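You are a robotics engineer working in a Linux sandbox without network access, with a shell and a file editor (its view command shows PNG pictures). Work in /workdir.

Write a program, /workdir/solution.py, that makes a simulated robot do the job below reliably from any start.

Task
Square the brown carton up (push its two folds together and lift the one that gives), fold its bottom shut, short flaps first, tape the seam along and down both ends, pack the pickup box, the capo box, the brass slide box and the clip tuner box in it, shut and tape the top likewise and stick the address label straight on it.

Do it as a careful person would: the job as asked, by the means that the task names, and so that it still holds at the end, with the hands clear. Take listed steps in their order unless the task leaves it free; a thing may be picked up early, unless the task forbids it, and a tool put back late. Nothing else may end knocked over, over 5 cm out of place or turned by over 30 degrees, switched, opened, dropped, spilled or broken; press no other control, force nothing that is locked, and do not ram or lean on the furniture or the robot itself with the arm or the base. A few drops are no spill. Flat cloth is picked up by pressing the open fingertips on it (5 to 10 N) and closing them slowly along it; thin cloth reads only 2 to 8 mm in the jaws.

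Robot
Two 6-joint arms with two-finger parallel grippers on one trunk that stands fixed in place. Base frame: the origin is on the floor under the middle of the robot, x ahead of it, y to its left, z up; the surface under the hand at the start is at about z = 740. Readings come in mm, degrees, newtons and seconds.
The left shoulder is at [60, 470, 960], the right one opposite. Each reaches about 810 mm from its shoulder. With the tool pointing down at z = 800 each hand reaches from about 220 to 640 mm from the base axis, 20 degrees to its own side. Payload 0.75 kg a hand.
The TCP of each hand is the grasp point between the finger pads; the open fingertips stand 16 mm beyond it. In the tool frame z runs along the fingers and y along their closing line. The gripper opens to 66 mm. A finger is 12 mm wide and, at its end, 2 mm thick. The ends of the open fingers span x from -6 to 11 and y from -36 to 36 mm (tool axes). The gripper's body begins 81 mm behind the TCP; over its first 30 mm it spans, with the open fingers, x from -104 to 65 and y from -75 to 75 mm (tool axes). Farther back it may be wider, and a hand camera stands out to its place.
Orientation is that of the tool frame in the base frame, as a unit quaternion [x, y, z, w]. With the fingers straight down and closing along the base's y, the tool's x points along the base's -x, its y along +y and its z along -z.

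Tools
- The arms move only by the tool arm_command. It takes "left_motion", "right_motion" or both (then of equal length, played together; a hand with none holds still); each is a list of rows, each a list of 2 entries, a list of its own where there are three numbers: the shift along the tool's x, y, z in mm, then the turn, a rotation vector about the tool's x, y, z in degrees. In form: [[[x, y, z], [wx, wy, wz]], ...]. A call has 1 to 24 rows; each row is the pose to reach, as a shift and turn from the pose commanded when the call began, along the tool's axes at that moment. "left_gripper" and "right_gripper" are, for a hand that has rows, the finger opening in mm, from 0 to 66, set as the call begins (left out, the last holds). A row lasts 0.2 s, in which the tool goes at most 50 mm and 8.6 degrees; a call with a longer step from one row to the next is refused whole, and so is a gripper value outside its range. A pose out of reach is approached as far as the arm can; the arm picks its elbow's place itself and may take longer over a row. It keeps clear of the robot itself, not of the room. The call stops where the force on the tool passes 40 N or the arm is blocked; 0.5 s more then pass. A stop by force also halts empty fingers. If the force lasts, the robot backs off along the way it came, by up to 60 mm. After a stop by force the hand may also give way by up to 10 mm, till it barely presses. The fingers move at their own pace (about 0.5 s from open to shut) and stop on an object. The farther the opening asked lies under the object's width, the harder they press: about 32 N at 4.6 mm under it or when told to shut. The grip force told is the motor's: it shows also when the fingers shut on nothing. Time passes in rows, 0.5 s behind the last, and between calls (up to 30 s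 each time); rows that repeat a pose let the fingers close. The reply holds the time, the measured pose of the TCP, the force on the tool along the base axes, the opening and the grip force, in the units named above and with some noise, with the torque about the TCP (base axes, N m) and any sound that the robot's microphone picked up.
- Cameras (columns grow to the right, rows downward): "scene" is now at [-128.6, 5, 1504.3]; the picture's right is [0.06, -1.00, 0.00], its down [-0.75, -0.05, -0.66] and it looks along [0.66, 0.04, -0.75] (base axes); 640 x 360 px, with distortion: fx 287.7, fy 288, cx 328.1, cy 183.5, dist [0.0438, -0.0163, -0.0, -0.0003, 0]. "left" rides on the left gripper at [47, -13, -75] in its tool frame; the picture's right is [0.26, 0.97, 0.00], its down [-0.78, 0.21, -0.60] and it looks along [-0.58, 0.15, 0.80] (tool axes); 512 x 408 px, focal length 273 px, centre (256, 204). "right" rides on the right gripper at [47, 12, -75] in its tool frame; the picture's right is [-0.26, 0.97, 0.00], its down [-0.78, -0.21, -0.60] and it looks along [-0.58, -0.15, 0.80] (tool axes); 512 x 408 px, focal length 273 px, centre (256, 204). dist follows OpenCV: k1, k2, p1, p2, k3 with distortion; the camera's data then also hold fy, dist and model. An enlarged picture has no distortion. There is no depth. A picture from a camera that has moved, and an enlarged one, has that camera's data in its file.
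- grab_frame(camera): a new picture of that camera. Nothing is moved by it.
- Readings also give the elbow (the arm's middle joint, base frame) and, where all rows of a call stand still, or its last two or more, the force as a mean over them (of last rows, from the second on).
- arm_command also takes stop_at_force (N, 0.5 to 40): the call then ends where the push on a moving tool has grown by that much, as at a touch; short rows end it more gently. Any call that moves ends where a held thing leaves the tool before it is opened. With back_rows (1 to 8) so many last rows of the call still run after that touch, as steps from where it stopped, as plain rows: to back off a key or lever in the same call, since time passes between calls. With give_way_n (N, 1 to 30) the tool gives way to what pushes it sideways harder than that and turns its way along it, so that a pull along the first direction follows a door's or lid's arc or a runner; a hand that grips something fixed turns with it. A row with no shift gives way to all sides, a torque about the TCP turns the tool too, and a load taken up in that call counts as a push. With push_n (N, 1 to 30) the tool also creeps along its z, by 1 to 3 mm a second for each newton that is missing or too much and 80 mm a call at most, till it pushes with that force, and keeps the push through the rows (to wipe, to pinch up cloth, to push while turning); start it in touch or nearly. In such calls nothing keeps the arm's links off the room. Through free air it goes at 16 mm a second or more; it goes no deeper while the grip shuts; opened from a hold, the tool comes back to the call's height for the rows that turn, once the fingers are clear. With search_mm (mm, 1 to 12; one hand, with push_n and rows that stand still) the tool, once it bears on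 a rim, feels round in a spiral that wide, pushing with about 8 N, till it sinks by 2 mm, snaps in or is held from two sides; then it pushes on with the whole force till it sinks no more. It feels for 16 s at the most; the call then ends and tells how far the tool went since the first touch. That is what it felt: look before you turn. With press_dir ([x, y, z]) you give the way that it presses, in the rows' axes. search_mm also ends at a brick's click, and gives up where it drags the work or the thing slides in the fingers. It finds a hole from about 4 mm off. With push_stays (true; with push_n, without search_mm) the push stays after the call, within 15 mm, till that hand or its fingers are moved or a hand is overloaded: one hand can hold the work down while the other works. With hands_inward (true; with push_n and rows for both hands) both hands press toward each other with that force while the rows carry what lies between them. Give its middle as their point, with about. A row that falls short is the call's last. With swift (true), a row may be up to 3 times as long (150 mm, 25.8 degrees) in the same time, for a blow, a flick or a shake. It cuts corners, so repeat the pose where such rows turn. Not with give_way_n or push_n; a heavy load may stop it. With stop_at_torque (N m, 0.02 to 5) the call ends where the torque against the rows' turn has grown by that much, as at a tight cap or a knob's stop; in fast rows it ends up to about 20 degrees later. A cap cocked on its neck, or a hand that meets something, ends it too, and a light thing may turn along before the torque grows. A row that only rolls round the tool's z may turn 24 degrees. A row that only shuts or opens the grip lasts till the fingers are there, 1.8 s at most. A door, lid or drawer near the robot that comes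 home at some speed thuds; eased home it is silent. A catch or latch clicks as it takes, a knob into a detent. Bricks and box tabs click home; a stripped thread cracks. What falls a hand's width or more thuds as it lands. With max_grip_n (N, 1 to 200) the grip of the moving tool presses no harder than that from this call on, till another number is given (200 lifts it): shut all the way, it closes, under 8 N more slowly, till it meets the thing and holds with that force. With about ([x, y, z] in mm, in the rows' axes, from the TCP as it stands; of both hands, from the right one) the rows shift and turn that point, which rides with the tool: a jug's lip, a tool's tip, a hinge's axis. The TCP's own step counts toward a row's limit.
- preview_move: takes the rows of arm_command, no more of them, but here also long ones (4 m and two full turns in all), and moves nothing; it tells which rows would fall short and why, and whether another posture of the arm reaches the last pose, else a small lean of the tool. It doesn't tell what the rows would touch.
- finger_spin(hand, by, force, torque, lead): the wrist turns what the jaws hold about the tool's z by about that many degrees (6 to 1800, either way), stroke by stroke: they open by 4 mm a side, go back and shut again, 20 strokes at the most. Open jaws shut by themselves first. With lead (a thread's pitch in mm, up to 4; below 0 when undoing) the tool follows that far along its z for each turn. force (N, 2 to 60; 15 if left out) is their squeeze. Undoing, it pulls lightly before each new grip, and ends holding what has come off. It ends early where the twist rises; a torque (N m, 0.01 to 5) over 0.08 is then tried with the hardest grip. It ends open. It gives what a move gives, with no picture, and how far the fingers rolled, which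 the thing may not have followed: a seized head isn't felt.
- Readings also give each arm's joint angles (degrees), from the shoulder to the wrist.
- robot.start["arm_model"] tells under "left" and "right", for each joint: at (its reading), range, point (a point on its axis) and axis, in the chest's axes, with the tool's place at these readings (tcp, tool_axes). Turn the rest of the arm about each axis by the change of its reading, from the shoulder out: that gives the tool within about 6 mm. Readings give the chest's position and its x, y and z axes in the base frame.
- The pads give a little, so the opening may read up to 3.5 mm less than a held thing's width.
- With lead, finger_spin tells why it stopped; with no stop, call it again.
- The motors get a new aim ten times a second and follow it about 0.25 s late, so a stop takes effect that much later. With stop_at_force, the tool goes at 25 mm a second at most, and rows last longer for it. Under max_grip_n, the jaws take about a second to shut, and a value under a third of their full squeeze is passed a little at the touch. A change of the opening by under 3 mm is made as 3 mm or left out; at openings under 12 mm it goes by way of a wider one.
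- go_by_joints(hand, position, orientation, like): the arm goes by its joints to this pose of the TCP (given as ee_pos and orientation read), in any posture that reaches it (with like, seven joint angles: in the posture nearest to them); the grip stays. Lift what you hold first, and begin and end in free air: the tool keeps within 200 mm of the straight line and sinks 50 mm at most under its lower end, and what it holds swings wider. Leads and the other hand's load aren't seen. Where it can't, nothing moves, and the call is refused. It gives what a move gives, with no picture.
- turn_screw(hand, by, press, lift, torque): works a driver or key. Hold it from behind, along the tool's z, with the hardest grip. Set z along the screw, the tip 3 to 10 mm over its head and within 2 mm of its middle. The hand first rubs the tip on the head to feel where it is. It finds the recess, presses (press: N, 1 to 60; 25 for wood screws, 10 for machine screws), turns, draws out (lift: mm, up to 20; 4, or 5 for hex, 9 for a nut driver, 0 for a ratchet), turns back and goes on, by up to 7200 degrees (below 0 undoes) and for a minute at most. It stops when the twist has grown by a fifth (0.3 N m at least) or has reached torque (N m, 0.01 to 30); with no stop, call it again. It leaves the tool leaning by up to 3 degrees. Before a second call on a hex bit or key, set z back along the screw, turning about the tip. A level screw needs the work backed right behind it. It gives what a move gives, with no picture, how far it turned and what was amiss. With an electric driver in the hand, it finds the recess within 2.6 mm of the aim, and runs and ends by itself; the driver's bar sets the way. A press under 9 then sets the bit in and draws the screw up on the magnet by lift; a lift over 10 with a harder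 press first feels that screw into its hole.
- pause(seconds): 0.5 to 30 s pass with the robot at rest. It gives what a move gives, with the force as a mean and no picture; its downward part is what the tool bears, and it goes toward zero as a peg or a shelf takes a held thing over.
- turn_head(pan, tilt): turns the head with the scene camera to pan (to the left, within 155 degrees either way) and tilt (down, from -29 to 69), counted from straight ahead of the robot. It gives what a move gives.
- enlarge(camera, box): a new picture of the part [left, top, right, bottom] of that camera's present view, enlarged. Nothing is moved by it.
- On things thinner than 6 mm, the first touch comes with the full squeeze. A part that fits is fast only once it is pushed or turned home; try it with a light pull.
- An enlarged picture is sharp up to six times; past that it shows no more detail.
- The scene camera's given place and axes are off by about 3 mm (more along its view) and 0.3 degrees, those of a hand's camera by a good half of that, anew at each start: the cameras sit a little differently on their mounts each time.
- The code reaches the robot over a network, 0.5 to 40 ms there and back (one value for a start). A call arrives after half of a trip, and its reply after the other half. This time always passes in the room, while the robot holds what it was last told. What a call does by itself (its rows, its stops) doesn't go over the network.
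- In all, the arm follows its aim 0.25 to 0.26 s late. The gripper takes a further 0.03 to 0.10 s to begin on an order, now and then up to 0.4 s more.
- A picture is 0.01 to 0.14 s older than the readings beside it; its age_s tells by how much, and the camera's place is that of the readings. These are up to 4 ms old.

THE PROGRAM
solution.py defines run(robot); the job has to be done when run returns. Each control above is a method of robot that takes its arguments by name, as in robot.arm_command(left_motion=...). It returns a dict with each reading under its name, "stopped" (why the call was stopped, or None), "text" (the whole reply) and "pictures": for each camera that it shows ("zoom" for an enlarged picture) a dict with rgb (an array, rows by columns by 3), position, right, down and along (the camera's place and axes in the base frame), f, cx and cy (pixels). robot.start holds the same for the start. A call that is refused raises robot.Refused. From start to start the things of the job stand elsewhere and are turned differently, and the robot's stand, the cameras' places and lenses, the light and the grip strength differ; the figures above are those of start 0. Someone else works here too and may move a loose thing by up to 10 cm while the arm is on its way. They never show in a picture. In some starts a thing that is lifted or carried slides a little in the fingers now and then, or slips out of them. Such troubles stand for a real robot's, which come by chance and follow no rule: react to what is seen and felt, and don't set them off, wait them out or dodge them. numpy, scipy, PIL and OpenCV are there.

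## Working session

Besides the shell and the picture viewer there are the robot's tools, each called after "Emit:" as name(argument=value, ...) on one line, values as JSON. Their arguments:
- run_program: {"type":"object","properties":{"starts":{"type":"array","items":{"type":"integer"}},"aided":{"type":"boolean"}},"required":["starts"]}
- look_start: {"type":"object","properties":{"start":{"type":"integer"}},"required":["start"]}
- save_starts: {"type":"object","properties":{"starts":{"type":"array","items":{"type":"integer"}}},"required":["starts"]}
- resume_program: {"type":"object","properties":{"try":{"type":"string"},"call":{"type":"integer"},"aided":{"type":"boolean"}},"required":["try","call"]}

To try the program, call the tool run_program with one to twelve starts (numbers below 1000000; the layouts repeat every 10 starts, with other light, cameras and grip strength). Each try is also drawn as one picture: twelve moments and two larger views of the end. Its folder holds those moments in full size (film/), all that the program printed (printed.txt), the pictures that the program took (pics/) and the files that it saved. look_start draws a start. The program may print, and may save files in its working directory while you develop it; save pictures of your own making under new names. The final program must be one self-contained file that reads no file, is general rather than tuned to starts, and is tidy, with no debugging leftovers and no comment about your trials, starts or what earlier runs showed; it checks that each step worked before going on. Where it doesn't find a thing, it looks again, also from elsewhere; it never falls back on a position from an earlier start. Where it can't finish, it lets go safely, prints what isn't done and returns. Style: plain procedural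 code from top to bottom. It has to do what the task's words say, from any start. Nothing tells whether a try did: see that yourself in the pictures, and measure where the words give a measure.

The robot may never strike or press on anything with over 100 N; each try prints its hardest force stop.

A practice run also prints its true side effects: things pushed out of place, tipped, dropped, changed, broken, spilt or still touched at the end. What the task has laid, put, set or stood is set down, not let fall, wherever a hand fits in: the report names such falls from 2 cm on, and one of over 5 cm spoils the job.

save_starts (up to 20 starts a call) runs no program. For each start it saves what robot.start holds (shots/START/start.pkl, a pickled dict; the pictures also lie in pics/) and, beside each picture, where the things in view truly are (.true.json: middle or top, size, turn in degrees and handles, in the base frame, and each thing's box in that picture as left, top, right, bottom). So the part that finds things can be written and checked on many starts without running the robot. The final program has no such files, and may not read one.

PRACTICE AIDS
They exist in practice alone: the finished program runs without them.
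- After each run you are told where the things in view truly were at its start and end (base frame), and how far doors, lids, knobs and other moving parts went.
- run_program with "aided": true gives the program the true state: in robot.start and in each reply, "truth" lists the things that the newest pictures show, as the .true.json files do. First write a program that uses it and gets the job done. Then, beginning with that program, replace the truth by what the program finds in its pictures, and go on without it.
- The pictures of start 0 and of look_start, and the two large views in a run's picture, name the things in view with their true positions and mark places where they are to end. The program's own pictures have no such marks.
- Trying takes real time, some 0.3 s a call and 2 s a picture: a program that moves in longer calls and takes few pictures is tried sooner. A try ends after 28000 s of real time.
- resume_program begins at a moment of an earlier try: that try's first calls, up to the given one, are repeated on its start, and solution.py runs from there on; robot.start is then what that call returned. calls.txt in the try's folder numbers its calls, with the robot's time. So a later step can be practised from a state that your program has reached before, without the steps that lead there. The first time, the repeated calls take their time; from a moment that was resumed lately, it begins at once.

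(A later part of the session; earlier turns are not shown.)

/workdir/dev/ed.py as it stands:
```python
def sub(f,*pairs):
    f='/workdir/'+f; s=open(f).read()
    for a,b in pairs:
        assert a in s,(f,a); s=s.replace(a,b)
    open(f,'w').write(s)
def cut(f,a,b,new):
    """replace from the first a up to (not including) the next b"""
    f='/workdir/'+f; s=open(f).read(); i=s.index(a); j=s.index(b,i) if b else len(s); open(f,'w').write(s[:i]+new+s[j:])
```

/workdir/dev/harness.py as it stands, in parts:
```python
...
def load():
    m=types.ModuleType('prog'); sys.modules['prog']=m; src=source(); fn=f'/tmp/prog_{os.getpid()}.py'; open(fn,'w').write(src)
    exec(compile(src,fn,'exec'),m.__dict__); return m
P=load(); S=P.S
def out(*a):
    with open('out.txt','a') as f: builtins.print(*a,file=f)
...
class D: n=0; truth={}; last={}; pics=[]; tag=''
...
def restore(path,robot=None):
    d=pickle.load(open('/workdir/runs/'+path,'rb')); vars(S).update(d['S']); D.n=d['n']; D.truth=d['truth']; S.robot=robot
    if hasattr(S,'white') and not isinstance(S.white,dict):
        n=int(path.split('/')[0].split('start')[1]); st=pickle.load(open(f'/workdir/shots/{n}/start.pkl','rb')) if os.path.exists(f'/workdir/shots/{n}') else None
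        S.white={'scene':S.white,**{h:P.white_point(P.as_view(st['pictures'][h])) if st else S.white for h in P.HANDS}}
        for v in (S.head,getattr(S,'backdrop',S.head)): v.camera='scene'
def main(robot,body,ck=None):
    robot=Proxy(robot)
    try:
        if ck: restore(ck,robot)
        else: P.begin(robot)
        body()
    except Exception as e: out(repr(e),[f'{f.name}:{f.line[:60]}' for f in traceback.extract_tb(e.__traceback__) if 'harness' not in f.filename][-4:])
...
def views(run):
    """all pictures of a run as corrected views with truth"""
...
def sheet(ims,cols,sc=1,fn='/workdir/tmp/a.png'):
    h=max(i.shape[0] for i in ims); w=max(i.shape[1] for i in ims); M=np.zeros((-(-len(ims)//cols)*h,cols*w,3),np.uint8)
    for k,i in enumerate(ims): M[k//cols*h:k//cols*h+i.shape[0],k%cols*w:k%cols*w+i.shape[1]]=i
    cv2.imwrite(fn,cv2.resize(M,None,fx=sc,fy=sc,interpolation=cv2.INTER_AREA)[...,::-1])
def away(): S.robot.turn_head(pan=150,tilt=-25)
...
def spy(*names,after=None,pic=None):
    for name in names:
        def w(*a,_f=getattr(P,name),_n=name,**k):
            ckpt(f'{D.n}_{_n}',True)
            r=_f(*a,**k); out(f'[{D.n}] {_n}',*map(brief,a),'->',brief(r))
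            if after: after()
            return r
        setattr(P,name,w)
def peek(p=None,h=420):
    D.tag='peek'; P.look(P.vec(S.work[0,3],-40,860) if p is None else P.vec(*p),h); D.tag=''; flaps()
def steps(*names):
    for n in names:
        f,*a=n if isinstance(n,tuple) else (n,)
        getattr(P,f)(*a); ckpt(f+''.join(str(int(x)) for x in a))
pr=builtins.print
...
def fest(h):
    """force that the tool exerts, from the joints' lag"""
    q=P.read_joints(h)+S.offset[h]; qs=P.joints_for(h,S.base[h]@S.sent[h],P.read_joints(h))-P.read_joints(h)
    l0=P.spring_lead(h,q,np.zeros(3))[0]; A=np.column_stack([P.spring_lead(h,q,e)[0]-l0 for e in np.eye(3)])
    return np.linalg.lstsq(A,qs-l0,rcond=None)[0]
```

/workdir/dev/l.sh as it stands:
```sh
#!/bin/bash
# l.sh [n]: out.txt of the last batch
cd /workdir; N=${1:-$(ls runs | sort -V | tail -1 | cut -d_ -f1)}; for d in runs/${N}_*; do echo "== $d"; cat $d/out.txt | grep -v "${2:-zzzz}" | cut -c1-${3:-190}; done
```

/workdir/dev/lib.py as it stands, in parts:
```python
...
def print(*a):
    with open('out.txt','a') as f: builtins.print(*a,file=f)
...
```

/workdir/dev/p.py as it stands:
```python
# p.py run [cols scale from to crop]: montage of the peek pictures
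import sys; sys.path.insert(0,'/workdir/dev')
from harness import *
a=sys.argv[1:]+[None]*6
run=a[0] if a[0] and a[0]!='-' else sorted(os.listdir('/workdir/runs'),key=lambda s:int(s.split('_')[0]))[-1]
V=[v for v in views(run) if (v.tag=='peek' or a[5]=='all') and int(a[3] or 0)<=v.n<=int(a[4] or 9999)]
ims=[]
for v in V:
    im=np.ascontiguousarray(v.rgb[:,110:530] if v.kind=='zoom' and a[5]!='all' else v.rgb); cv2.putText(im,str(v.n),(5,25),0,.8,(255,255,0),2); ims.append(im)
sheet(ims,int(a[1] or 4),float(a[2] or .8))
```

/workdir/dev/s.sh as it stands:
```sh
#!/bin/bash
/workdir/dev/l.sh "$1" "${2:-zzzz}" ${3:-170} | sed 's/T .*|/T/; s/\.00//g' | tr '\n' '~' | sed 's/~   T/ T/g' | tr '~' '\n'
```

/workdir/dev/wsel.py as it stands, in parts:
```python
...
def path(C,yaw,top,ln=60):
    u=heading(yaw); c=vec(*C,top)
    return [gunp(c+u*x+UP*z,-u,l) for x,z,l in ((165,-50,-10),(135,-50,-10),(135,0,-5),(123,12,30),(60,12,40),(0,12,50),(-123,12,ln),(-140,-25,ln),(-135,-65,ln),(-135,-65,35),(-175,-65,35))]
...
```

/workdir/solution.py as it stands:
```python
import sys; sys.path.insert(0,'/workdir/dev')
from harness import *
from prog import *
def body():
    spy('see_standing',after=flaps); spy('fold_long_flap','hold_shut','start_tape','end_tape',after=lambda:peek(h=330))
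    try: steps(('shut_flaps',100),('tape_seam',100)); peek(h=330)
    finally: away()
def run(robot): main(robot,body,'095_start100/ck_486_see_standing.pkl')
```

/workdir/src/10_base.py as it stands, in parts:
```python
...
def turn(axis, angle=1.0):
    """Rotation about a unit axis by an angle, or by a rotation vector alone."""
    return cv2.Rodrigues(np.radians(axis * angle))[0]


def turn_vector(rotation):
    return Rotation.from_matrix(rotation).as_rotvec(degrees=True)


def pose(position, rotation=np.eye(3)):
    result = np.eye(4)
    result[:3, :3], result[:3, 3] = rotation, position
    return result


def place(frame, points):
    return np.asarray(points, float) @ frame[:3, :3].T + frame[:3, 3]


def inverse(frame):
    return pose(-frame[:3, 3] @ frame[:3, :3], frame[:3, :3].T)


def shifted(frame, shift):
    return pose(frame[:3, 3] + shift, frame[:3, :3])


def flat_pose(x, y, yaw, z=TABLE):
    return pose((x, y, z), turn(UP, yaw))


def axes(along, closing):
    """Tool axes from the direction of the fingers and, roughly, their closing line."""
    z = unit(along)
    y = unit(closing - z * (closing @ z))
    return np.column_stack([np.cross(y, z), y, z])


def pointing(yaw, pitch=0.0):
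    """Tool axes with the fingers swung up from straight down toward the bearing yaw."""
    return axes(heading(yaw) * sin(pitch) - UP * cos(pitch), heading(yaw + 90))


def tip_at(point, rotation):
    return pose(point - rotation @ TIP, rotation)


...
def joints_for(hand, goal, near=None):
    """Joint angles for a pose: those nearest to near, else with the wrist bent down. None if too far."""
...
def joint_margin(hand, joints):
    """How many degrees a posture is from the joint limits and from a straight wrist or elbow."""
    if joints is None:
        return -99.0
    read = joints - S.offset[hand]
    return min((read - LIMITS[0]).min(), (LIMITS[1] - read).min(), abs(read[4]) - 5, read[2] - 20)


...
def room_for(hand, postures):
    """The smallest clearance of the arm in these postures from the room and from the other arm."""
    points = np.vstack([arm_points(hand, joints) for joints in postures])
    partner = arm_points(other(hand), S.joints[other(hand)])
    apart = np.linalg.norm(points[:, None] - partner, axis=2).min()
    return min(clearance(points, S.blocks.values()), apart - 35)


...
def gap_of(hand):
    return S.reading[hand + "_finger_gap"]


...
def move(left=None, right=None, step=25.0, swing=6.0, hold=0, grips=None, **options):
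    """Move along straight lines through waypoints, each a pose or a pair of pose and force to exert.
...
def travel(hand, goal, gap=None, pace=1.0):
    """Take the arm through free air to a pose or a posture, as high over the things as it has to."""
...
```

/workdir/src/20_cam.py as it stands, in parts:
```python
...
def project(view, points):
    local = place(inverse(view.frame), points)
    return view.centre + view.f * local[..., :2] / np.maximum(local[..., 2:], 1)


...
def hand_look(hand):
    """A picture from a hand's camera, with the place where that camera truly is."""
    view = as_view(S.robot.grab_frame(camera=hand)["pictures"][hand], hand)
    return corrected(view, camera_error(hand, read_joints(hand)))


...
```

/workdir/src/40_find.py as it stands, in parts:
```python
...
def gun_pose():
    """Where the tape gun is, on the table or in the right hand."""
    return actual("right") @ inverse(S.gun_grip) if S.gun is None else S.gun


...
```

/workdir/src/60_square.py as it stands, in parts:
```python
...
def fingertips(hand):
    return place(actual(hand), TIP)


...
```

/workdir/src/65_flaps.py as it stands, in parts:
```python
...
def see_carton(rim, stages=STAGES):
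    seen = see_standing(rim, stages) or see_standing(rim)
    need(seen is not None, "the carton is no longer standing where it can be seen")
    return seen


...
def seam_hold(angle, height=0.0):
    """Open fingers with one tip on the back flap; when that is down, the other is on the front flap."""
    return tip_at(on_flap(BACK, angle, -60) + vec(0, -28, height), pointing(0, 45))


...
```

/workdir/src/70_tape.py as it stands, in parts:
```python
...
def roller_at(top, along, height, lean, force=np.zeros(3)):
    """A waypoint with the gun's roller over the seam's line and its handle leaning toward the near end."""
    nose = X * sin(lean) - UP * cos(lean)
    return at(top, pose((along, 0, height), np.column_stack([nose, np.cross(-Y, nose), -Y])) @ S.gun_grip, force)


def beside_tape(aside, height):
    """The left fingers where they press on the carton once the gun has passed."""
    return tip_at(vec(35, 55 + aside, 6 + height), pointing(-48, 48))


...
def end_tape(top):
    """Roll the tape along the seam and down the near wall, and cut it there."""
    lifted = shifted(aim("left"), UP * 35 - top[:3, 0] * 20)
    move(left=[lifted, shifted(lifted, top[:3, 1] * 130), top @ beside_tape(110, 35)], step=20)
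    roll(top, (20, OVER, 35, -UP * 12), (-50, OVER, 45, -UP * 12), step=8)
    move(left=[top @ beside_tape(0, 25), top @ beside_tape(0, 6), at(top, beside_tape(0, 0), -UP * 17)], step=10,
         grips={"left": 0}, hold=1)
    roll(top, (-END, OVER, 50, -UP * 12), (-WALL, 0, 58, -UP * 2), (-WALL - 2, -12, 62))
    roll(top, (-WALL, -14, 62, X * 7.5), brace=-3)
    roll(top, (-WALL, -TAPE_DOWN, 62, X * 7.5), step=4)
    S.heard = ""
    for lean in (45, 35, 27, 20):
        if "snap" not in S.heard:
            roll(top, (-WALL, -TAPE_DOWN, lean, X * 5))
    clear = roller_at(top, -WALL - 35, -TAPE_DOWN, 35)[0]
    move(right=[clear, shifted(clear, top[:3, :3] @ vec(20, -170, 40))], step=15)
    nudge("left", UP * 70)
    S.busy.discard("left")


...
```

View /workdir/runs/096_start100/film.png

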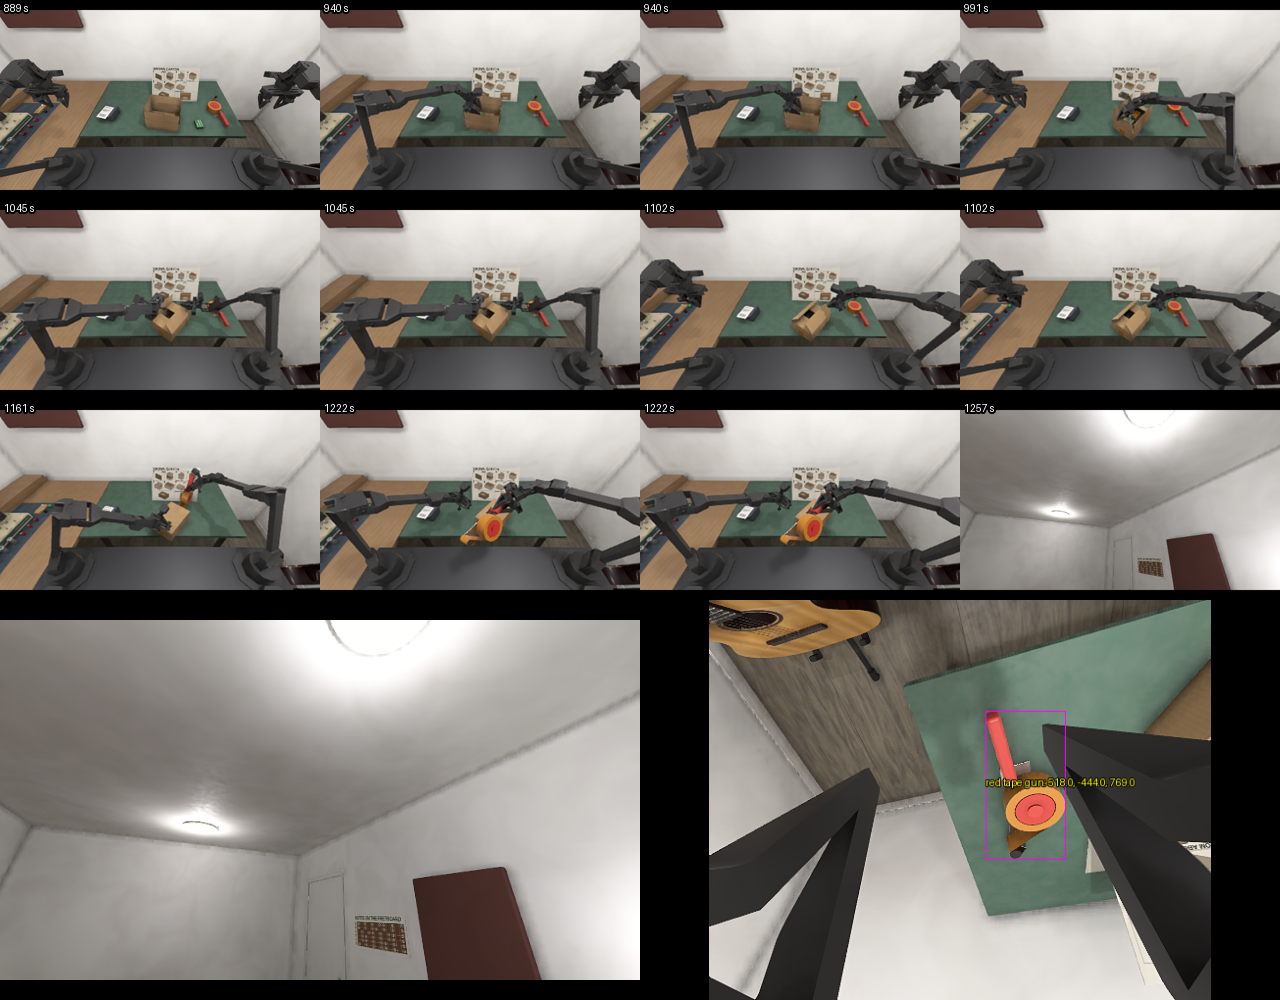

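```bash
cd /workdir; cat runs/090_start100/out.txt | cut -c1-170 | head -40; cat runs/090_start100/solution.py 2>/dev/null | head -30; python3 - <<'E'
import pickle
d=pickle.load(open('/workdir/runs/096_start100/ck_tape_seam100.pkl','rb'))
print(d['truth']['red tape gun']); print([k for k in d['truth']])
E
```

```text
[213] see_standing 187 .. -> ..
[214] see_standing 187 .. -> ..
      roller [137.    2.2 -52.7] lean -15 gap 21.8 F [-0.5 -1.2  1.5] L [-59.4  -1.3   8.1] [  0.   -0.2 -21.4]
   T lbf=90 fbf=90 lw=90 bbf=90 rbf=90 rw=90 | [368.0, -128.0, 876.0] -40.0 90
      roller [117.6   5.3 -49. ] lean -17 gap 23.4 F [-7.2 -0.6 -0.4] L [-59.2  -1.3   8.2] [  8.9  -0.6 -21.7]
   T lbf=90 fbf=90 lw=90 bbf=90 rbf=90 rw=90 | [368.0, -128.0, 876.0] -40.0 90
  [219] heard : rip, rip, rip
      roller [107.1   1.5  18.7] lean 15 gap 21.8 F [-1.1 -2.   2.2] L [-59.1  -1.2   8.2] [  8.9  -0.6 -21.7]
   T lbf=90 fbf=90 lw=90 bbf=90 rbf=90 | [369.0, -128.0, 876.0] -40.0 90
[222] see_standing 187 .. -> ..
      roller [106.4   4.5  14.6] lean 20 gap 21.8 F [ -0.1  -1.4 -14.1] L [-59.1  -1.    8. ] [  0.3  -0.4 -21.8]
   T lbf=90 fbf=90 lw=90 bbf=90 rbf=90 rw=90 | [369.0, -128.0, 876.0] -40.0 90
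  [225] heard : rip
      roller [76.4 -1.7 14. ] lean 22 gap 21.8 F [ -1.6  -1.8 -10.4] L [-59.1  -1.1   8. ] [ -0.6  -0.1 -21.6]
   T lbf=90 fbf=90 lw=90 bbf=90 rbf=90 rw=90 | [369.0, -128.0, 876.0] -40.0 90
      roller [75.2 -2.1 14.1] lean 22 gap 21.8 F [ -1.2  -1.4 -10.7] L [ 35.4 165.1  40.4] [-1.8  0.5 -0.9]
   T bbf=90 rbf=90 fbf=90 lbf=90 rw=90 lw=90 | [368.0, -127.0, 876.0] -40.0 90
  [229] heard : rip, rip, rip
  [230] heard : rip
      roller [-51.5  -1.7   6.2] lean 44 gap 22.4 F [-0.8  0.2 -8.1] L [ 36.2 165.5  41. ] [-1.3  0.5 -1. ]
   T bbf=90 lbf=90 rbf=90 lw=90 rw=90 fbf=90 | [368.0, -128.0, 876.0] -40.0 90
      roller [-52.2  -2.4   6. ] lean 43 gap 22.4 F [-0.6  1.  -8.3] L [36.1 55.1  8.8] [  2.4  -0.9 -19.9]
   T bbf=90 rbf=90 fbf=90 lbf=90 rw=90 lw=90 | [368.0, -128.0, 876.0] -40.0 90
  [234] heard : rip, rip
      roller [-134.8    2.7   -5.9] lean 63 gap 21.8 F [-0.6  0.8 -0.8] L [36.  54.9  8.8] [  3.1  -1.  -20.2]
   T bbf=90 rbf=90 fbf=90 lbf=90 rw=90 lw=90 | [368.0, -128.0, 876.0] -40.0 90
  [237] heard : rip
      roller [-118.7    3.2   -7.7] lean 64 gap 23.0 F [ 7.1  0.7 -1.1] L [32.5 51.2  8.4] [  0.8  -0.8 -20.6]
   T bbf=90 rbf=90 fbf=90 lbf=90 rw=90 lw=90 | [371.0, -131.0, 876.0] -39.0 90
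  [239] heard : rip
      roller [-118.1    6.2  -48.4] lean 63 gap 23.0 F [ 6.4  3.4 -3.8] L [32.5 51.2  8.4] [  0.8  -0.8 -20.5]
   T bbf=90 rbf=90 fbf=90 lbf=90 rw=90 lw=90 | [371.0, -131.0, 876.0] -39.0 90
  [241] heard : snap
      roller [-115.9    2.3  -52.1] lean 46 gap 23.0 F [ 2.7  0.7 -3.2] L [32.4 51.   8.4] [  0.8  -0.8 -20.5]
   T bbf=90 rbf=90 fbf=90 lbf=90 rw=90 lw=90 | [371.0, -131.0, 876.0] -39.0 90
      roller [-149.2 -167.2  -15.5] lean 35 gap 22.1 F [-0.9 -3.2  0.7] L [32.3 50.7  8.4] [  0.9  -0.6 -20.3]
   T bbf=90 rbf=90 fbf=90 lbf=90 rw=90 lw=90 | [371.0, -131.0, 876.0] -39.0 90
      roller [-148.9 -167.9  -15.6] lean 35 gap 22.1 F [-0.9 -3.1  0.6] L [36.1 53.2 75.2] [-3.5  1.8  5.8]
   T bbf=90 rbf=90 fbf=90 lbf=90 rw=90 lw=90 | [371.0, -131.0, 876.0] -39.0 90
CKPT taped 258 t=595.0
import sys; sys.path.insert(0,'/workdir/dev')
from harness import *
from prog import *
def gun():
    G=inverse(S.top)@gun_pose(); out('      roller',G[:3,3],'lean',round(np.degrees(np.arctan2(G[0,0],-G[2,0]))),'gap',gap_of('right'),'F',fest('right')@S.top[:3,:3],'L',place(inverse(S.top),fingertips('left')),fest('left')@S.top[:3,:3])
def body():
    spy('see_standing'); S.top=see_carton(187,[SHUT])[0]; mv=P.move
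    def m(*a,**k):
        r=mv(*a,**k); gun(); peek((400,-40,920),400); return r
    try: P.move=m; end_tape(start_tape(187)); P.move=mv; put_gun_back(); park('left'); ckpt('taped'); peek(h=330)
    finally: away()
def run(robot): main(robot,body,'086_start100/ck_tape.pkl')
{'name': 'red tape gun', 'centre': [156.0, -76.0, 965.0], 'size': [307.0, 125.0, 58.0], 'yaw': -28.0, 'tilt': 95, 'foot_top_z': [803.0, 1128.0], 'handles': [[96.0, -42.0, 1031.0]]}
['brown carton', 'pickup box', 'inside', 'capo box', 'brass slide box', 'clip tuner box', 'address label', 'label feeder', 'red tape gun', 'back wall', 'back top flap', 'front top flap', 'back bottom flap', 'left top flap', 'left wall', 'carton leaflet', 'front bottom flap', 'left bottom flap', 'right top flap', 'right wall', 'right bottom flap', 'acoustic guitar first peg', 'acoustic guitar second peg', 'acoustic guitar third peg']
```

```bash
cd /workdir; cat > tmp/t.py <<'E'
import sys; sys.path.insert(0,'/workdir/dev')
from harness import *
from prog import *
restore('096_start100/ck_545_end_tape.pkl' if os.path.exists('runs/096_start100/ck_545_end_tape.pkl') else '096_start100/ck_546_end_tape.pkl')
pr(S.offset)
for z in (927,840):
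    top=flat_pose(402,-58,-37.2,z)
    for T in (seam_hold(90),shifted(seam_hold(90),vec(-20,130,35)),beside_tape(110,35),beside_tape(0,25),beside_tape(0,0)):
        q=joints_for('left',top@T,S.joints['left']); pr(z,q,joint_margin('left',q))
E
python3 tmp/t.py; grep -n "" runs/096_start100/calls.txt | sed -n '546,551p'
```

```text
{'left': array([-0.8, -0.2, -0.3,  2.5, -0.2, -2.4]), 'right': array([ 1. , -0.3,  0.2, -2.9, -2. , -1.9])}
927 [ 66.8  22.1  94.4 -44.5  30.1  62.1] 25.28664399350635
927 [ 50.6   7.9 108.1 -26.7  21.8  34.3] 16.97620236217441
927 [  29.6   37.2   62.2 -134.2  -58.3  107.1] 32.63754200769574
927 [  41.7   36.9   64.7 -137.1  -48.4  115.7] 32.899699865275636
927 [  41.7   38.3   67.2 -134.6  -45.7  112. ] 31.547649061771324
840 [ 66.7  31.1  98.6 -66.8  22.5  86.8] 17.637765007271614
840 [ 50.5  17.1 114.4 -66.6  10.4  75.5] 5.58764817250108
840 [  29.6   42.7   69.5 -127.1  -50.    95.1] 27.156986080590798
840 [  41.6   42.9   71.2 -127.6  -40.   102.4] 26.890067044399842
840 [  41.6   45.3   71.9 -124.5  -38.2   98.4] 24.549313415822184
546:546 1174.6 s enlarge
547:547 1178.1 s arm_command
548:548 1183.4 s arm_command
549:549 1184.3 s arm_command
550:550 1185.0 s arm_command
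551:551 1190.4 s arm_command
```

```bash
cd /workdir; cat > tmp/t.py <<'E'
import sys; sys.path.insert(0,'/workdir/dev')
from harness import *
from prog import *
restore('096_start100/ck_545_end_tape.pkl' if os.path.exists('runs/096_start100/ck_545_end_tape.pkl') else '096_start100/ck_546_end_tape.pkl')
def dense(W):
    o=[W[0]]
    for a,b in zip(W,W[1:]):
        s=turn_vector(b[:3,:3]@a[:3,:3].T)
        o+=[pose(a[:3,3]*(1-t)+b[:3,3]*t,turn(s,t)@a[:3,:3]) for t in np.linspace(0,1,9)[1:]]
    return o
for mid in ((-10,30),(-20,20),(0,25)):
  for z in (927,840):
    res=[]
    for x,y,yaw in product((385,405,430),(-95,-72,-50),(-44,-38,-32)):
        top=flat_pose(x,y,yaw,z)
        W=[seam_hold(90),shifted(seam_hold(90),vec(-20,0,35)),tip_at(vec(-60,140,45),pointing(*mid)),beside_tape(110,35),beside_tape(0,25),beside_tape(0,0)]
        W=dense([top@w for w in W]); q=joints_for('left',W[0]); m=99; st=0;q5=99
        for w in W:
            q2=joints_for('left',w,q)
            if q2 is None: m=-99;break
            m=min(m,joint_margin('left',q2)); st=max(st,abs(q2-q).max()); q=q2
        res.append((m,st))
    res=np.array(res); pr(mid,z,res[:,0].min(),np.median(res[:,0]),res[:,1].max())
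E
python3 tmp/t.py
```

```text
(-10, 30) 927 -99.0 24.0593236348667 15.890039427268533
(-10, 30) 840 -99.0 16.491610269036983 18.578364700363863
(-20, 20) 927 -99.0 24.0593236348667 15.857404334676403
(-20, 20) 840 -99.0 16.820895754279288 27.144488099820933
(0, 25) 927 -99.0 24.0593236348667 16.232669869198673
(0, 25) 840 -99.0 17.32679138438675 18.844991376270116
```

```bash
cd /workdir; python3 - <<'E'
s=open('/workdir/tmp/t.py').read()
s=s.replace("((-10,30),(-20,20),(0,25))","((-10,30),)").replace("res.append((m,st))","res.append((m,st)); m<8 and pr(z,x,y,yaw,m,[i for i,w in enumerate(W) if joints_for('left',w) is None][:3])")
exec(s)
E
```

```text
927 405 -95 -44 5.872585842451674 []
927 430 -95 -44 -99 [23, 24, 25]
927 430 -72 -44 -99 [24, 25, 26]
927 430 -50 -44 6.823437047425646 []
(-10, 30) 927 -99.0 24.0593236348667 15.890039427268533
840 430 -95 -44 -99 [24, 25]
840 430 -50 -44 7.907176751189823 []
(-10, 30) 840 -99.0 16.491610269036983 18.578364700363863
```

```bash
cd /workdir; python3 - <<'E'
import sys; sys.path.insert(0,'dev')
from ed import *
sub('src/70_tape.py',('''    move(left=[lifted, shifted(lifted, top[:3, 1] * 130), top @ beside_tape(110, 35)], step=20)
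''','''    move(left=[lifted, top @ tip_at(vec(-60, 140, 45), pointing(-10, 30)), top @ beside_tape(80, 35)], step=20)
'''))
E
cat >> dev/harness.py <<'E'

def gunlog(top):
    G=P.inverse(top)@P.gun_pose(); out('      roller',G[:3,3],'lean',round(np.degrees(np.arctan2(G[0,0],-G[2,0]))),'gap',P.gap_of('right'),'F',fest('right')@top[:3,:3],'L',P.place(P.inverse(top),P.fingertips('left')),fest('left')@top[:3,:3],D.last.get('brown carton',{}).get('centre'))
def farlook(rim):
    top=P.see_carton(rim,[P.SHUT])[0]; eye=P.place(top,(P.END+110,-150,40)); cam=P.pose(eye,P.axes(P.place(top,(P.END,0,-35))-eye,-P.UP))
    q=max((P.joints_for('right',cam@P.pose(0,P.turn(P.UP,r))@P.inverse(S.mount['right'])) for r in (0,90,-90,180)),key=lambda q:min(P.joint_margin('right',q),10)+(q is not None and min(P.room_for('right',[q]),30)))
    P.travel('right',q,66); D.tag='peek'; P.hand_look('right'); D.tag=''
E
cat > solution.py <<'E'
import sys; sys.path.insert(0,'/workdir/dev')
from harness import *
from prog import *
def body():
    top=see_carton(100,[SHUT])[0]; rl=P.roll
    def m(t,*a,**k):
        for st in a: r=rl(t,st,**k); peek((440,-70,850),330) ; gunlog(top)
        return r
    P.flaps=lambda:0; import harness; harness.flaps=lambda:0
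    spy('start_tape','end_tape')
    try: P.roll=m; steps(('tape_seam',100)); peek(h=330); farlook(100)
    finally: away()
def run(robot): main(robot,body,'096_start100/ck_shut_flaps100.pkl')
E
```

```text
(no output)
```

Emit:
resume_program(try="096_start100", call=524, aided=true)

```text
start 100: the program ran to its end; ended at 1275 s after 78 calls; force stops 0; side effects: none; picture: runs/097_start100/film.png
truly, at the start (base frame, mm): brown carton middle [452.0, 88.0, 742.0], turned -81.0 degrees; pickup box middle [623.0, 274.0, 758.0], turned -42.0 degrees; brown carton inside top [408.0, 81.0, 828.0], turned -81.0 degrees; capo box middle [549.0, -303.0, 753.0], turned 36.0 degrees; brass slide box middle [365.0, 306.0, 757.0], turned -17.0 degrees; clip tuner box middle [388.0, -270.0, 755.0], turned 7.0 degrees; address label middle [459.0, 448.0, 815.0], turned -105.0 degrees; brown carton back bottom flap middle [385.0, -94.0, 752.0], turned to 0.0 degrees (shut 90.0, open 0.0); label feeder middle [484.0, 441.0, 777.0], turned -105.0 degrees; brown carton back wall middle [477.0, -80.0, 752.0], turned to 178.0 degrees (shut 90.0, open 0.0); brown carton front bottom flap middle [359.0, 74.0, 742.0], turned to 0.0 degrees (shut 90.0, open 0.0); brown carton left bottom flap middle [358.0, 109.0, 749.0], turned to 0.0 degrees (shut 90.0, open 0.0); brown carton left wall middle [447.0, 123.0, 749.0], turned to 2.0 degrees (shut 90.0, open 0.0); brown carton back top flap middle [570.0, -66.0, 752.0], turned to 0.0 degrees (shut 90.0, open 0.0); brown carton left top flap middle [536.0, 136.0, 749.0], turned to 0.0 degrees (shut 90.0, open 0.0); brown carton front top flap middle [545.0, 102.0, 742.0], turned to 0.0 degrees (shut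 90.0, open 0.0)
truly, at the end (base frame, mm): brown carton middle [455.0, 13.0, 792.0], turned -38.0 degrees; address label middle [459.0, 448.0, 815.0], turned -105.0 degrees; brown carton right wall middle [498.0, -131.0, 792.0], turned to 89.5 degrees (shut 90.0, open 0.0); brown carton right top flap middle [464.0, -105.0, 839.0], turned to 90.0 degrees (shut 90.0, open 0.0); brown carton right bottom flap middle [464.0, -105.0, 745.0], turned to 89.7 degrees (shut 90.0, open 0.0); brown carton back top flap middle [376.0, -91.0, 843.0], turned to 90.1 degrees (shut 90.0, open 0.0); brown carton back wall middle [349.0, -124.0, 792.0], turned to 90.5 degrees (shut 90.0, open 0.0); red tape gun middle [521.0, -443.0, 769.0], turned 5.0 degrees; brown carton front top flap middle [429.0, -21.0, 843.0], turned to 90.3 degrees (shut 90.0, open 0.0); brown carton left top flap middle [340.0, -7.0, 839.0], turned to 90.0 degrees (shut 90.0, open 0.0); carton leaflet middle [753.0, -104.0, 873.0], turned -92.0 degrees; brown carton left wall middle [306.0, 19.0, 792.0], turned to 89.5 degrees (shut 90.0, open 0.0); label feeder middle [484.0, 441.0, 777.0], turned -105.0 degrees
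truly, parts that move: brown carton back bottom flap turns from 90 (shut) to 0 (open) degrees: 0 at the start, 0 to 0 on the way, 0 at the end; brown carton back wall turns from 90 (shut) to 0 (open) degrees: 178 at the start, 90.5 to 178 on the way, 90.5 at the end; brown carton front bottom flap turns from 90 (shut) to 0 (open) degrees: 0 at the start, 0 to 90 on the way, 90 at the end; brown carton left bottom flap turns from 90 (shut) to 0 (open) degrees: 0 at the start, 0 to 0 on the way, 0 at the end; brown carton left wall turns from 90 (shut) to 0 (open) degrees: 2 at the start, 2 to 89.5 on the way, 89.5 at the end; brown carton back top flap turns from 90 (shut) to 0 (open) degrees: 0 at the start, -0.1 to 90.3 on the way, 90.1 at the end; brown carton left top flap turns from 90 (shut) to 0 (open) degrees: 0 at the start, 0 to 94.9 on the way, 90 at the end; brown carton front top flap turns from 90 (shut) to 0 (open) degrees: 0 at the start, 0 to 90.3 on the way, 90.3 at the end
```

```bash
cd /workdir; dev/s.sh | head -50; python3 dev/p.py - 6 .75
```

```text
== runs/097_start100
      roller [161.3   3.5 -58. ] lean -15 gap 21.8 F [-0.5 -1.6 -0.8] L [-57.6  -6.2  10.9] [ -2.1   0.8 -22.3] [455.0, 13.0, 792.0]
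      roller [139.1   2.4 -58.9] lean -15 gap 21.8 F [-0.4 -1.7  1.3] L [-57.6  -6.2  10.9] [ -2.1   0.8 -22.3] [455.0, 13.0, 792.0]
  [544] heard : rip
      roller [115.3   5.1 -53.6] lean -17 gap 23.0 F [-6.5 -0.2 -1.1] L [-54.9   0.2  11.1] [  6.5  -1.3 -22.5] [455.0, 13.0, 792.0]
  [546] heard : rip, snap, rip, rip
      roller [113.8   3.6   1.3] lean -12 gap 23.0 F [-5.2 -2.2  2.4] L [-54.5   0.3  11.2] [  5.8  -1.  -22.5] [455.0, 13.0, 792.0]
      roller [115.4   5.8  18.5] lean -2 gap 22.1 F [-3.  -4.1  2.1] L [-54.3   0.2  11.2] [  5.1  -0.8 -21.7] [455.0, 13.0, 792.0]
      roller [108.3   3.1  20.5] lean 15 gap 21.8 F [-1.3 -2.   2.1] L [-54.    0.4  11.1] [  5.6  -1.2 -21.9] [455.0, 13.0, 792.0]
      roller [108.1   3.1  20.2] lean 18 gap 21.8 F [-2.2 -3.2  2.3] L [-56.5  -4.8  10.8] [  0.3  -0.7 -22.5] [455.0, 13.0, 792.0]
  [555] heard : rip
      roller [108.2   5.6  19.4] lean 20 gap 21.8 F [ -0.6  -1.2 -16.6] L [-56.6  -4.9  10.8] [  1.   -0.7 -22.6] [455.0, 13.0, 792.0]
  [557] heard : rip
      roller [78.1  0.9 18. ] lean 23 gap 21.8 F [ -2.7  -4.1 -10.6] L [-56.7  -5.   10.8] [  1.   -0.7 -22.6] [455.0, 13.0, 792.0]
[558] start_tape 100 -> (401,-58,840|-37.1)
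  [560] heard : rip, rip
      roller [21.  -2.8  8.2] lean 34 gap 23.0 F [-0.8  0.1 -9.4] L [ 35.3 134.8  40.1] [ 3.3 -0.  -1.9] [455.0, 13.0, 792.0]
  [562] heard : rip, rip
      roller [-50.2  -2.8   4.6] lean 44 gap 23.0 F [-1.  -1.  -7.4] L [ 35.8 135.   40.3] [ 3.8 -0.3 -2.6] [455.0, 13.0, 792.0]
  [565] heard : rip, rip
      roller [-121.2   -4.     1.8] lean 49 gap 23.0 F [-1.  -4.5 -5.1] L [36.2 53.5 11.6] [  1.5  -0.6 -20.9] [455.0, 13.0, 792.0]
      roller [-137.4    2.5    5.6] lean 59 gap 21.8 F [ 0.5 -0.1 -3.3] L [36.  53.4 11.6] [  1.5  -0.6 -20.9] [455.0, 13.0, 792.0]
      roller [-141.3    2.5   -8.3] lean 62 gap 21.8 F [ 0.8 -0.9 -0.2] L [36.  53.1 11.4] [  1.5  -0.6 -20.9] [455.0, 13.0, 792.0]
  [571] heard : rip
      roller [-126.5    2.2   -7.7] lean 64 gap 23.7 F [ 9.3  0.8 -2.8] L [33.6 49.4 11.1] [ -0.2  -0.5 -21.7] [455.0, 13.0, 792.0]
  [573] heard : rip, snap, rip
      roller [-126.1    5.4  -55.8] lean 63 gap 23.7 F [ 8.1  2.1 -4.2] L [33.5 49.  11.1] [ -0.2  -0.5 -21.7] [455.0, 13.0, 792.0]
      roller [-126.6    3.1  -54.9] lean 46 gap 23.7 F [ 4.7  1.  -5.4] L [33.2 49.  11.4] [ -0.2  -0.5 -21.7] [455.0, 13.0, 792.0]
      roller [-135.9    5.5  -52.5] lean 35 gap 23.7 F [ 5.4  2.5 -7.8] L [33.1 48.9 11.4] [  0.2  -0.6 -21.6] [455.0, 13.0, 792.0]
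      roller [-140.     6.9  -47.8] lean 27 gap 23.7 F [ 6.3  2.5 -9.9] L [33.  48.7 11.3] [  0.1  -0.4 -21.5] [455.0, 13.0, 792.0]
      roller [-141.6    8.3  -42.6] lean 21 gap 23.7 F [  6.5   3.3 -12.4] L [32.9 48.6 11.3] [  0.1  -0.4 -21.5] [455.0, 13.0, 792.0]
  [583] heard : snap
[584] end_tape (401,-58,840|-37.1) -> None
CKPT tape_seam100 596 t=1262.8
```

View /workdir/tmp/a.png

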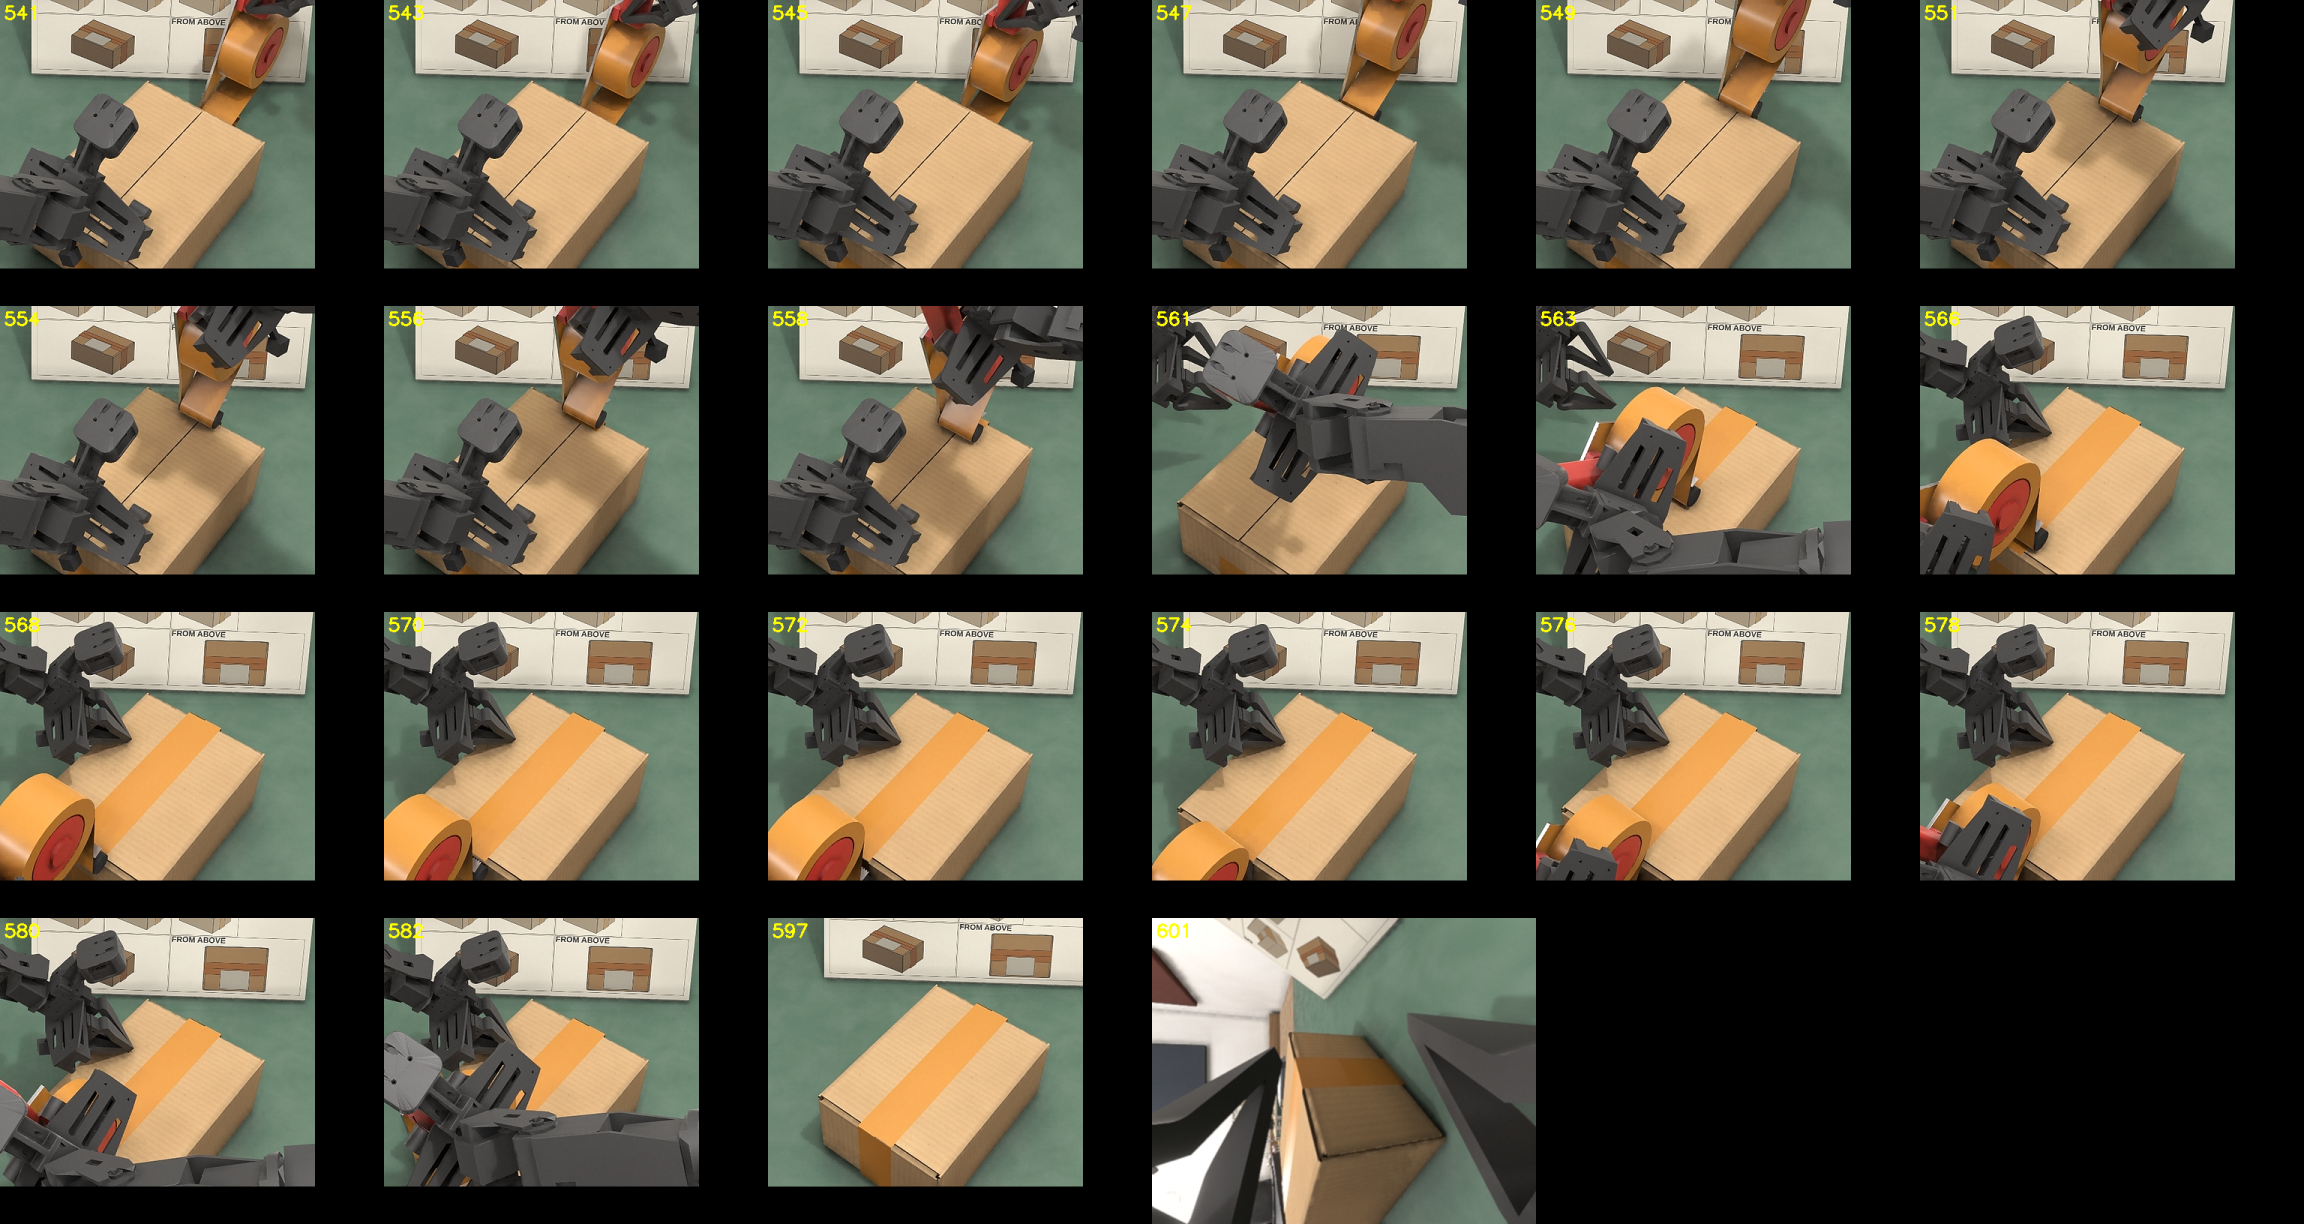

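```bash
cd /workdir; cat > tmp/t.py <<'E'
import sys; sys.path.insert(0,'/workdir/dev')
from harness import *
from prog import *
restore('063_start100/ck_cal.pkl')
V=[v for v in views('063_start100') if v.kind in HANDS]
L=S.leaflet@pose(0,turn(Y,30))
ims=[]
for v in V[:1]:
    ys,zs=np.meshgrid(np.linspace(220,-220,1100),np.linspace(320,0,800))
    px=project(v,place(L,np.dstack([0*ys,ys,zs]))).astype(np.float32)
    ims.append(cv2.remap(v.rgb,px,None,cv2.INTER_CUBIC))
v=[v for v in views('097_start100') if v.n in(597,601)]
ims.append(cv2.resize(v[1].rgb[80:330,140:440],None,fx=3.2,fy=3.2,interpolation=cv2.INTER_CUBIC))
sheet(ims,2,.8)
E
python3 tmp/t.py
```

```text
(no output)
```

View /workdir/tmp/a.png

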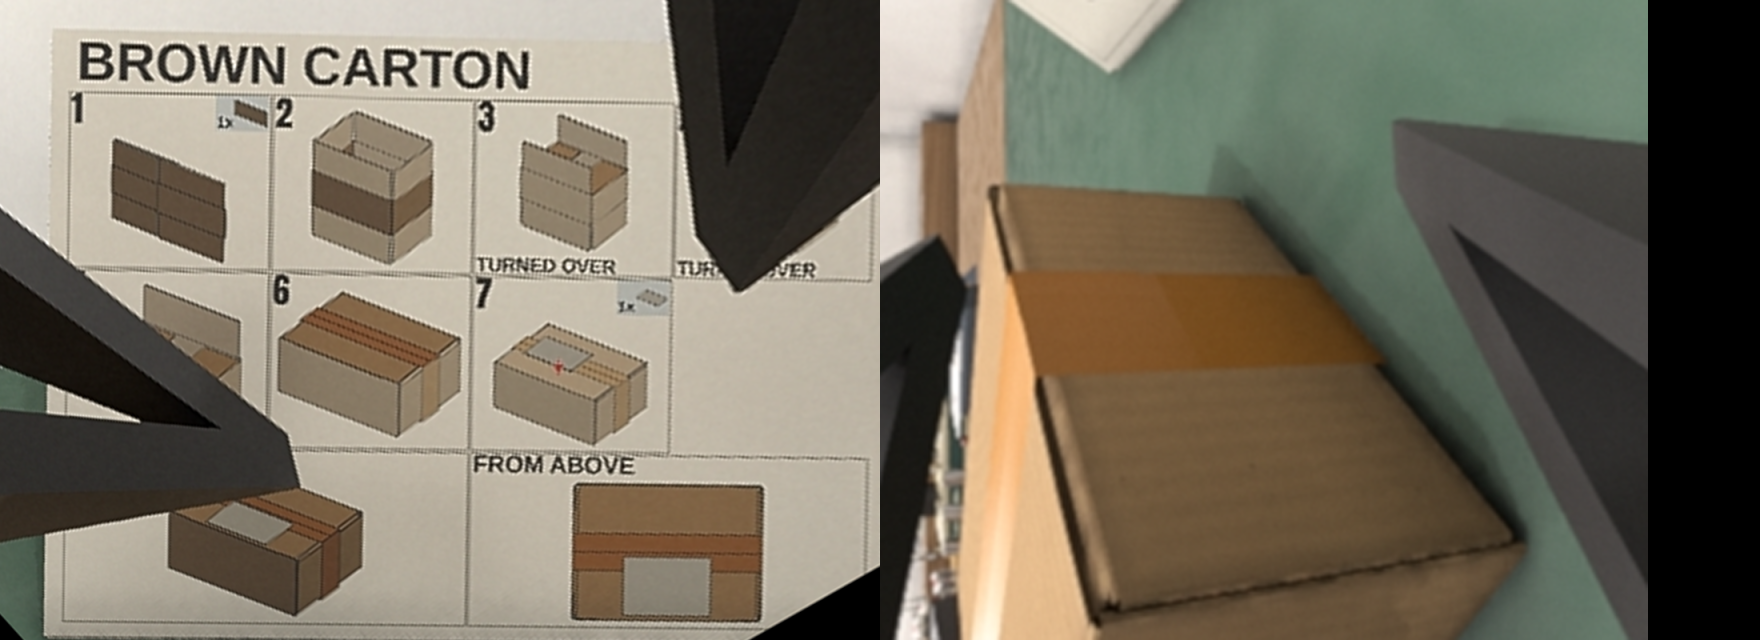

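```bash
cd /workdir
cat > tmp/t.py <<'E'
import sys; sys.path.insert(0,'/workdir/dev')
from harness import *
from prog import *
restore('097_start100/'+[f for f in os.listdir('runs/097_start100') if 'end_tape' in f][0])
pr(S.joints['right'])
for z in (927,843):
  for x,y,yaw in ((405,-72,-38),(390,-55,-42),(425,-55,-34)):
    top=flat_pose(x,y,yaw,z)
    pr(z,x,y,yaw)
    for al in (20,-50,-120): pr('   ',al,[(lambda q:(L,round(joint_margin('right',q))))(joints_for('right',roller_at(top,al,OVER,L)[0],S.joints['right'])) for L in (15,20,25,30,35,40,45,50)])
E
python3 tmp/t.py
```

```text
[ 52.2   9.1  97.2 -33.3  29.6  12.2]
927 405 -72 -38
    20 [(15, 42), (20, 43), (25, 44), (30, 46), (35, 48), (40, 51), (45, 54), (50, 56)]
    -50 [(15, 46), (20, 49), (25, 51), (30, 54), (35, 57), (40, 54), (45, 52), (50, 49)]
    -120 [(15, 52), (20, 55), (25, 53), (30, 52), (35, 50), (40, 47), (45, 44), (50, 40)]
927 390 -55 -42
    20 [(15, 46), (20, 48), (25, 50), (30, 53), (35, 55), (40, 55), (45, 52), (50, 50)]
    -50 [(15, 51), (20, 54), (25, 54), (30, 52), (35, 50), (40, 47), (45, 44), (50, 41)]
    -120 [(15, 49), (20, 46), (25, 42), (30, 39), (35, 36), (40, 32), (45, 28), (50, 25)]
927 425 -55 -34
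    20 [(15, 42), (20, 42), (25, 42), (30, 43), (35, 44), (40, 46), (45, 48), (50, 51)]
    -50 [(15, 45), (20, 46), (25, 48), (30, 50), (35, 52), (40, 54), (45, 52), (50, 50)]
    -120 [(15, 50), (20, 52), (25, 53), (30, 52), (35, 50), (40, 48), (45, 45), (50, 42)]
843 405 -72 -38
    20 [(15, 28), (20, 30), (25, 32), (30, 36), (35, 40), (40, 44), (45, 48), (50, 50)]
    -50 [(15, 33), (20, 36), (25, 40), (30, 44), (35, 48), (40, 51), (45, 48), (50, 44)]
    -120 [(15, 40), (20, 44), (25, 48), (30, 50), (35, 47), (40, 44), (45, 40), (50, 37)]
843 390 -55 -42
    20 [(15, 32), (20, 35), (25, 39), (30, 43), (35, 47), (40, 51), (45, 48), (50, 45)]
    -50 [(15, 39), (20, 43), (25, 47), (30, 51), (35, 48), (40, 45), (45, 41), (50, 38)]
    -120 [(15, 46), (20, 50), (25, 47), (30, 43), (35, 40), (40, 36), (45, 32), (50, 28)]
843 425 -55 -34
    20 [(15, 27), (20, 28), (25, 29), (30, 32), (35, 35), (40, 38), (45, 42), (50, 46)]
    -50 [(15, 31), (20, 33), (25, 36), (30, 39), (35, 43), (40, 47), (45, 48), (50, 45)]
    -120 [(15, 36), (20, 40), (25, 43), (30, 47), (35, 48), (40, 45), (45, 42), (50, 38)]
```

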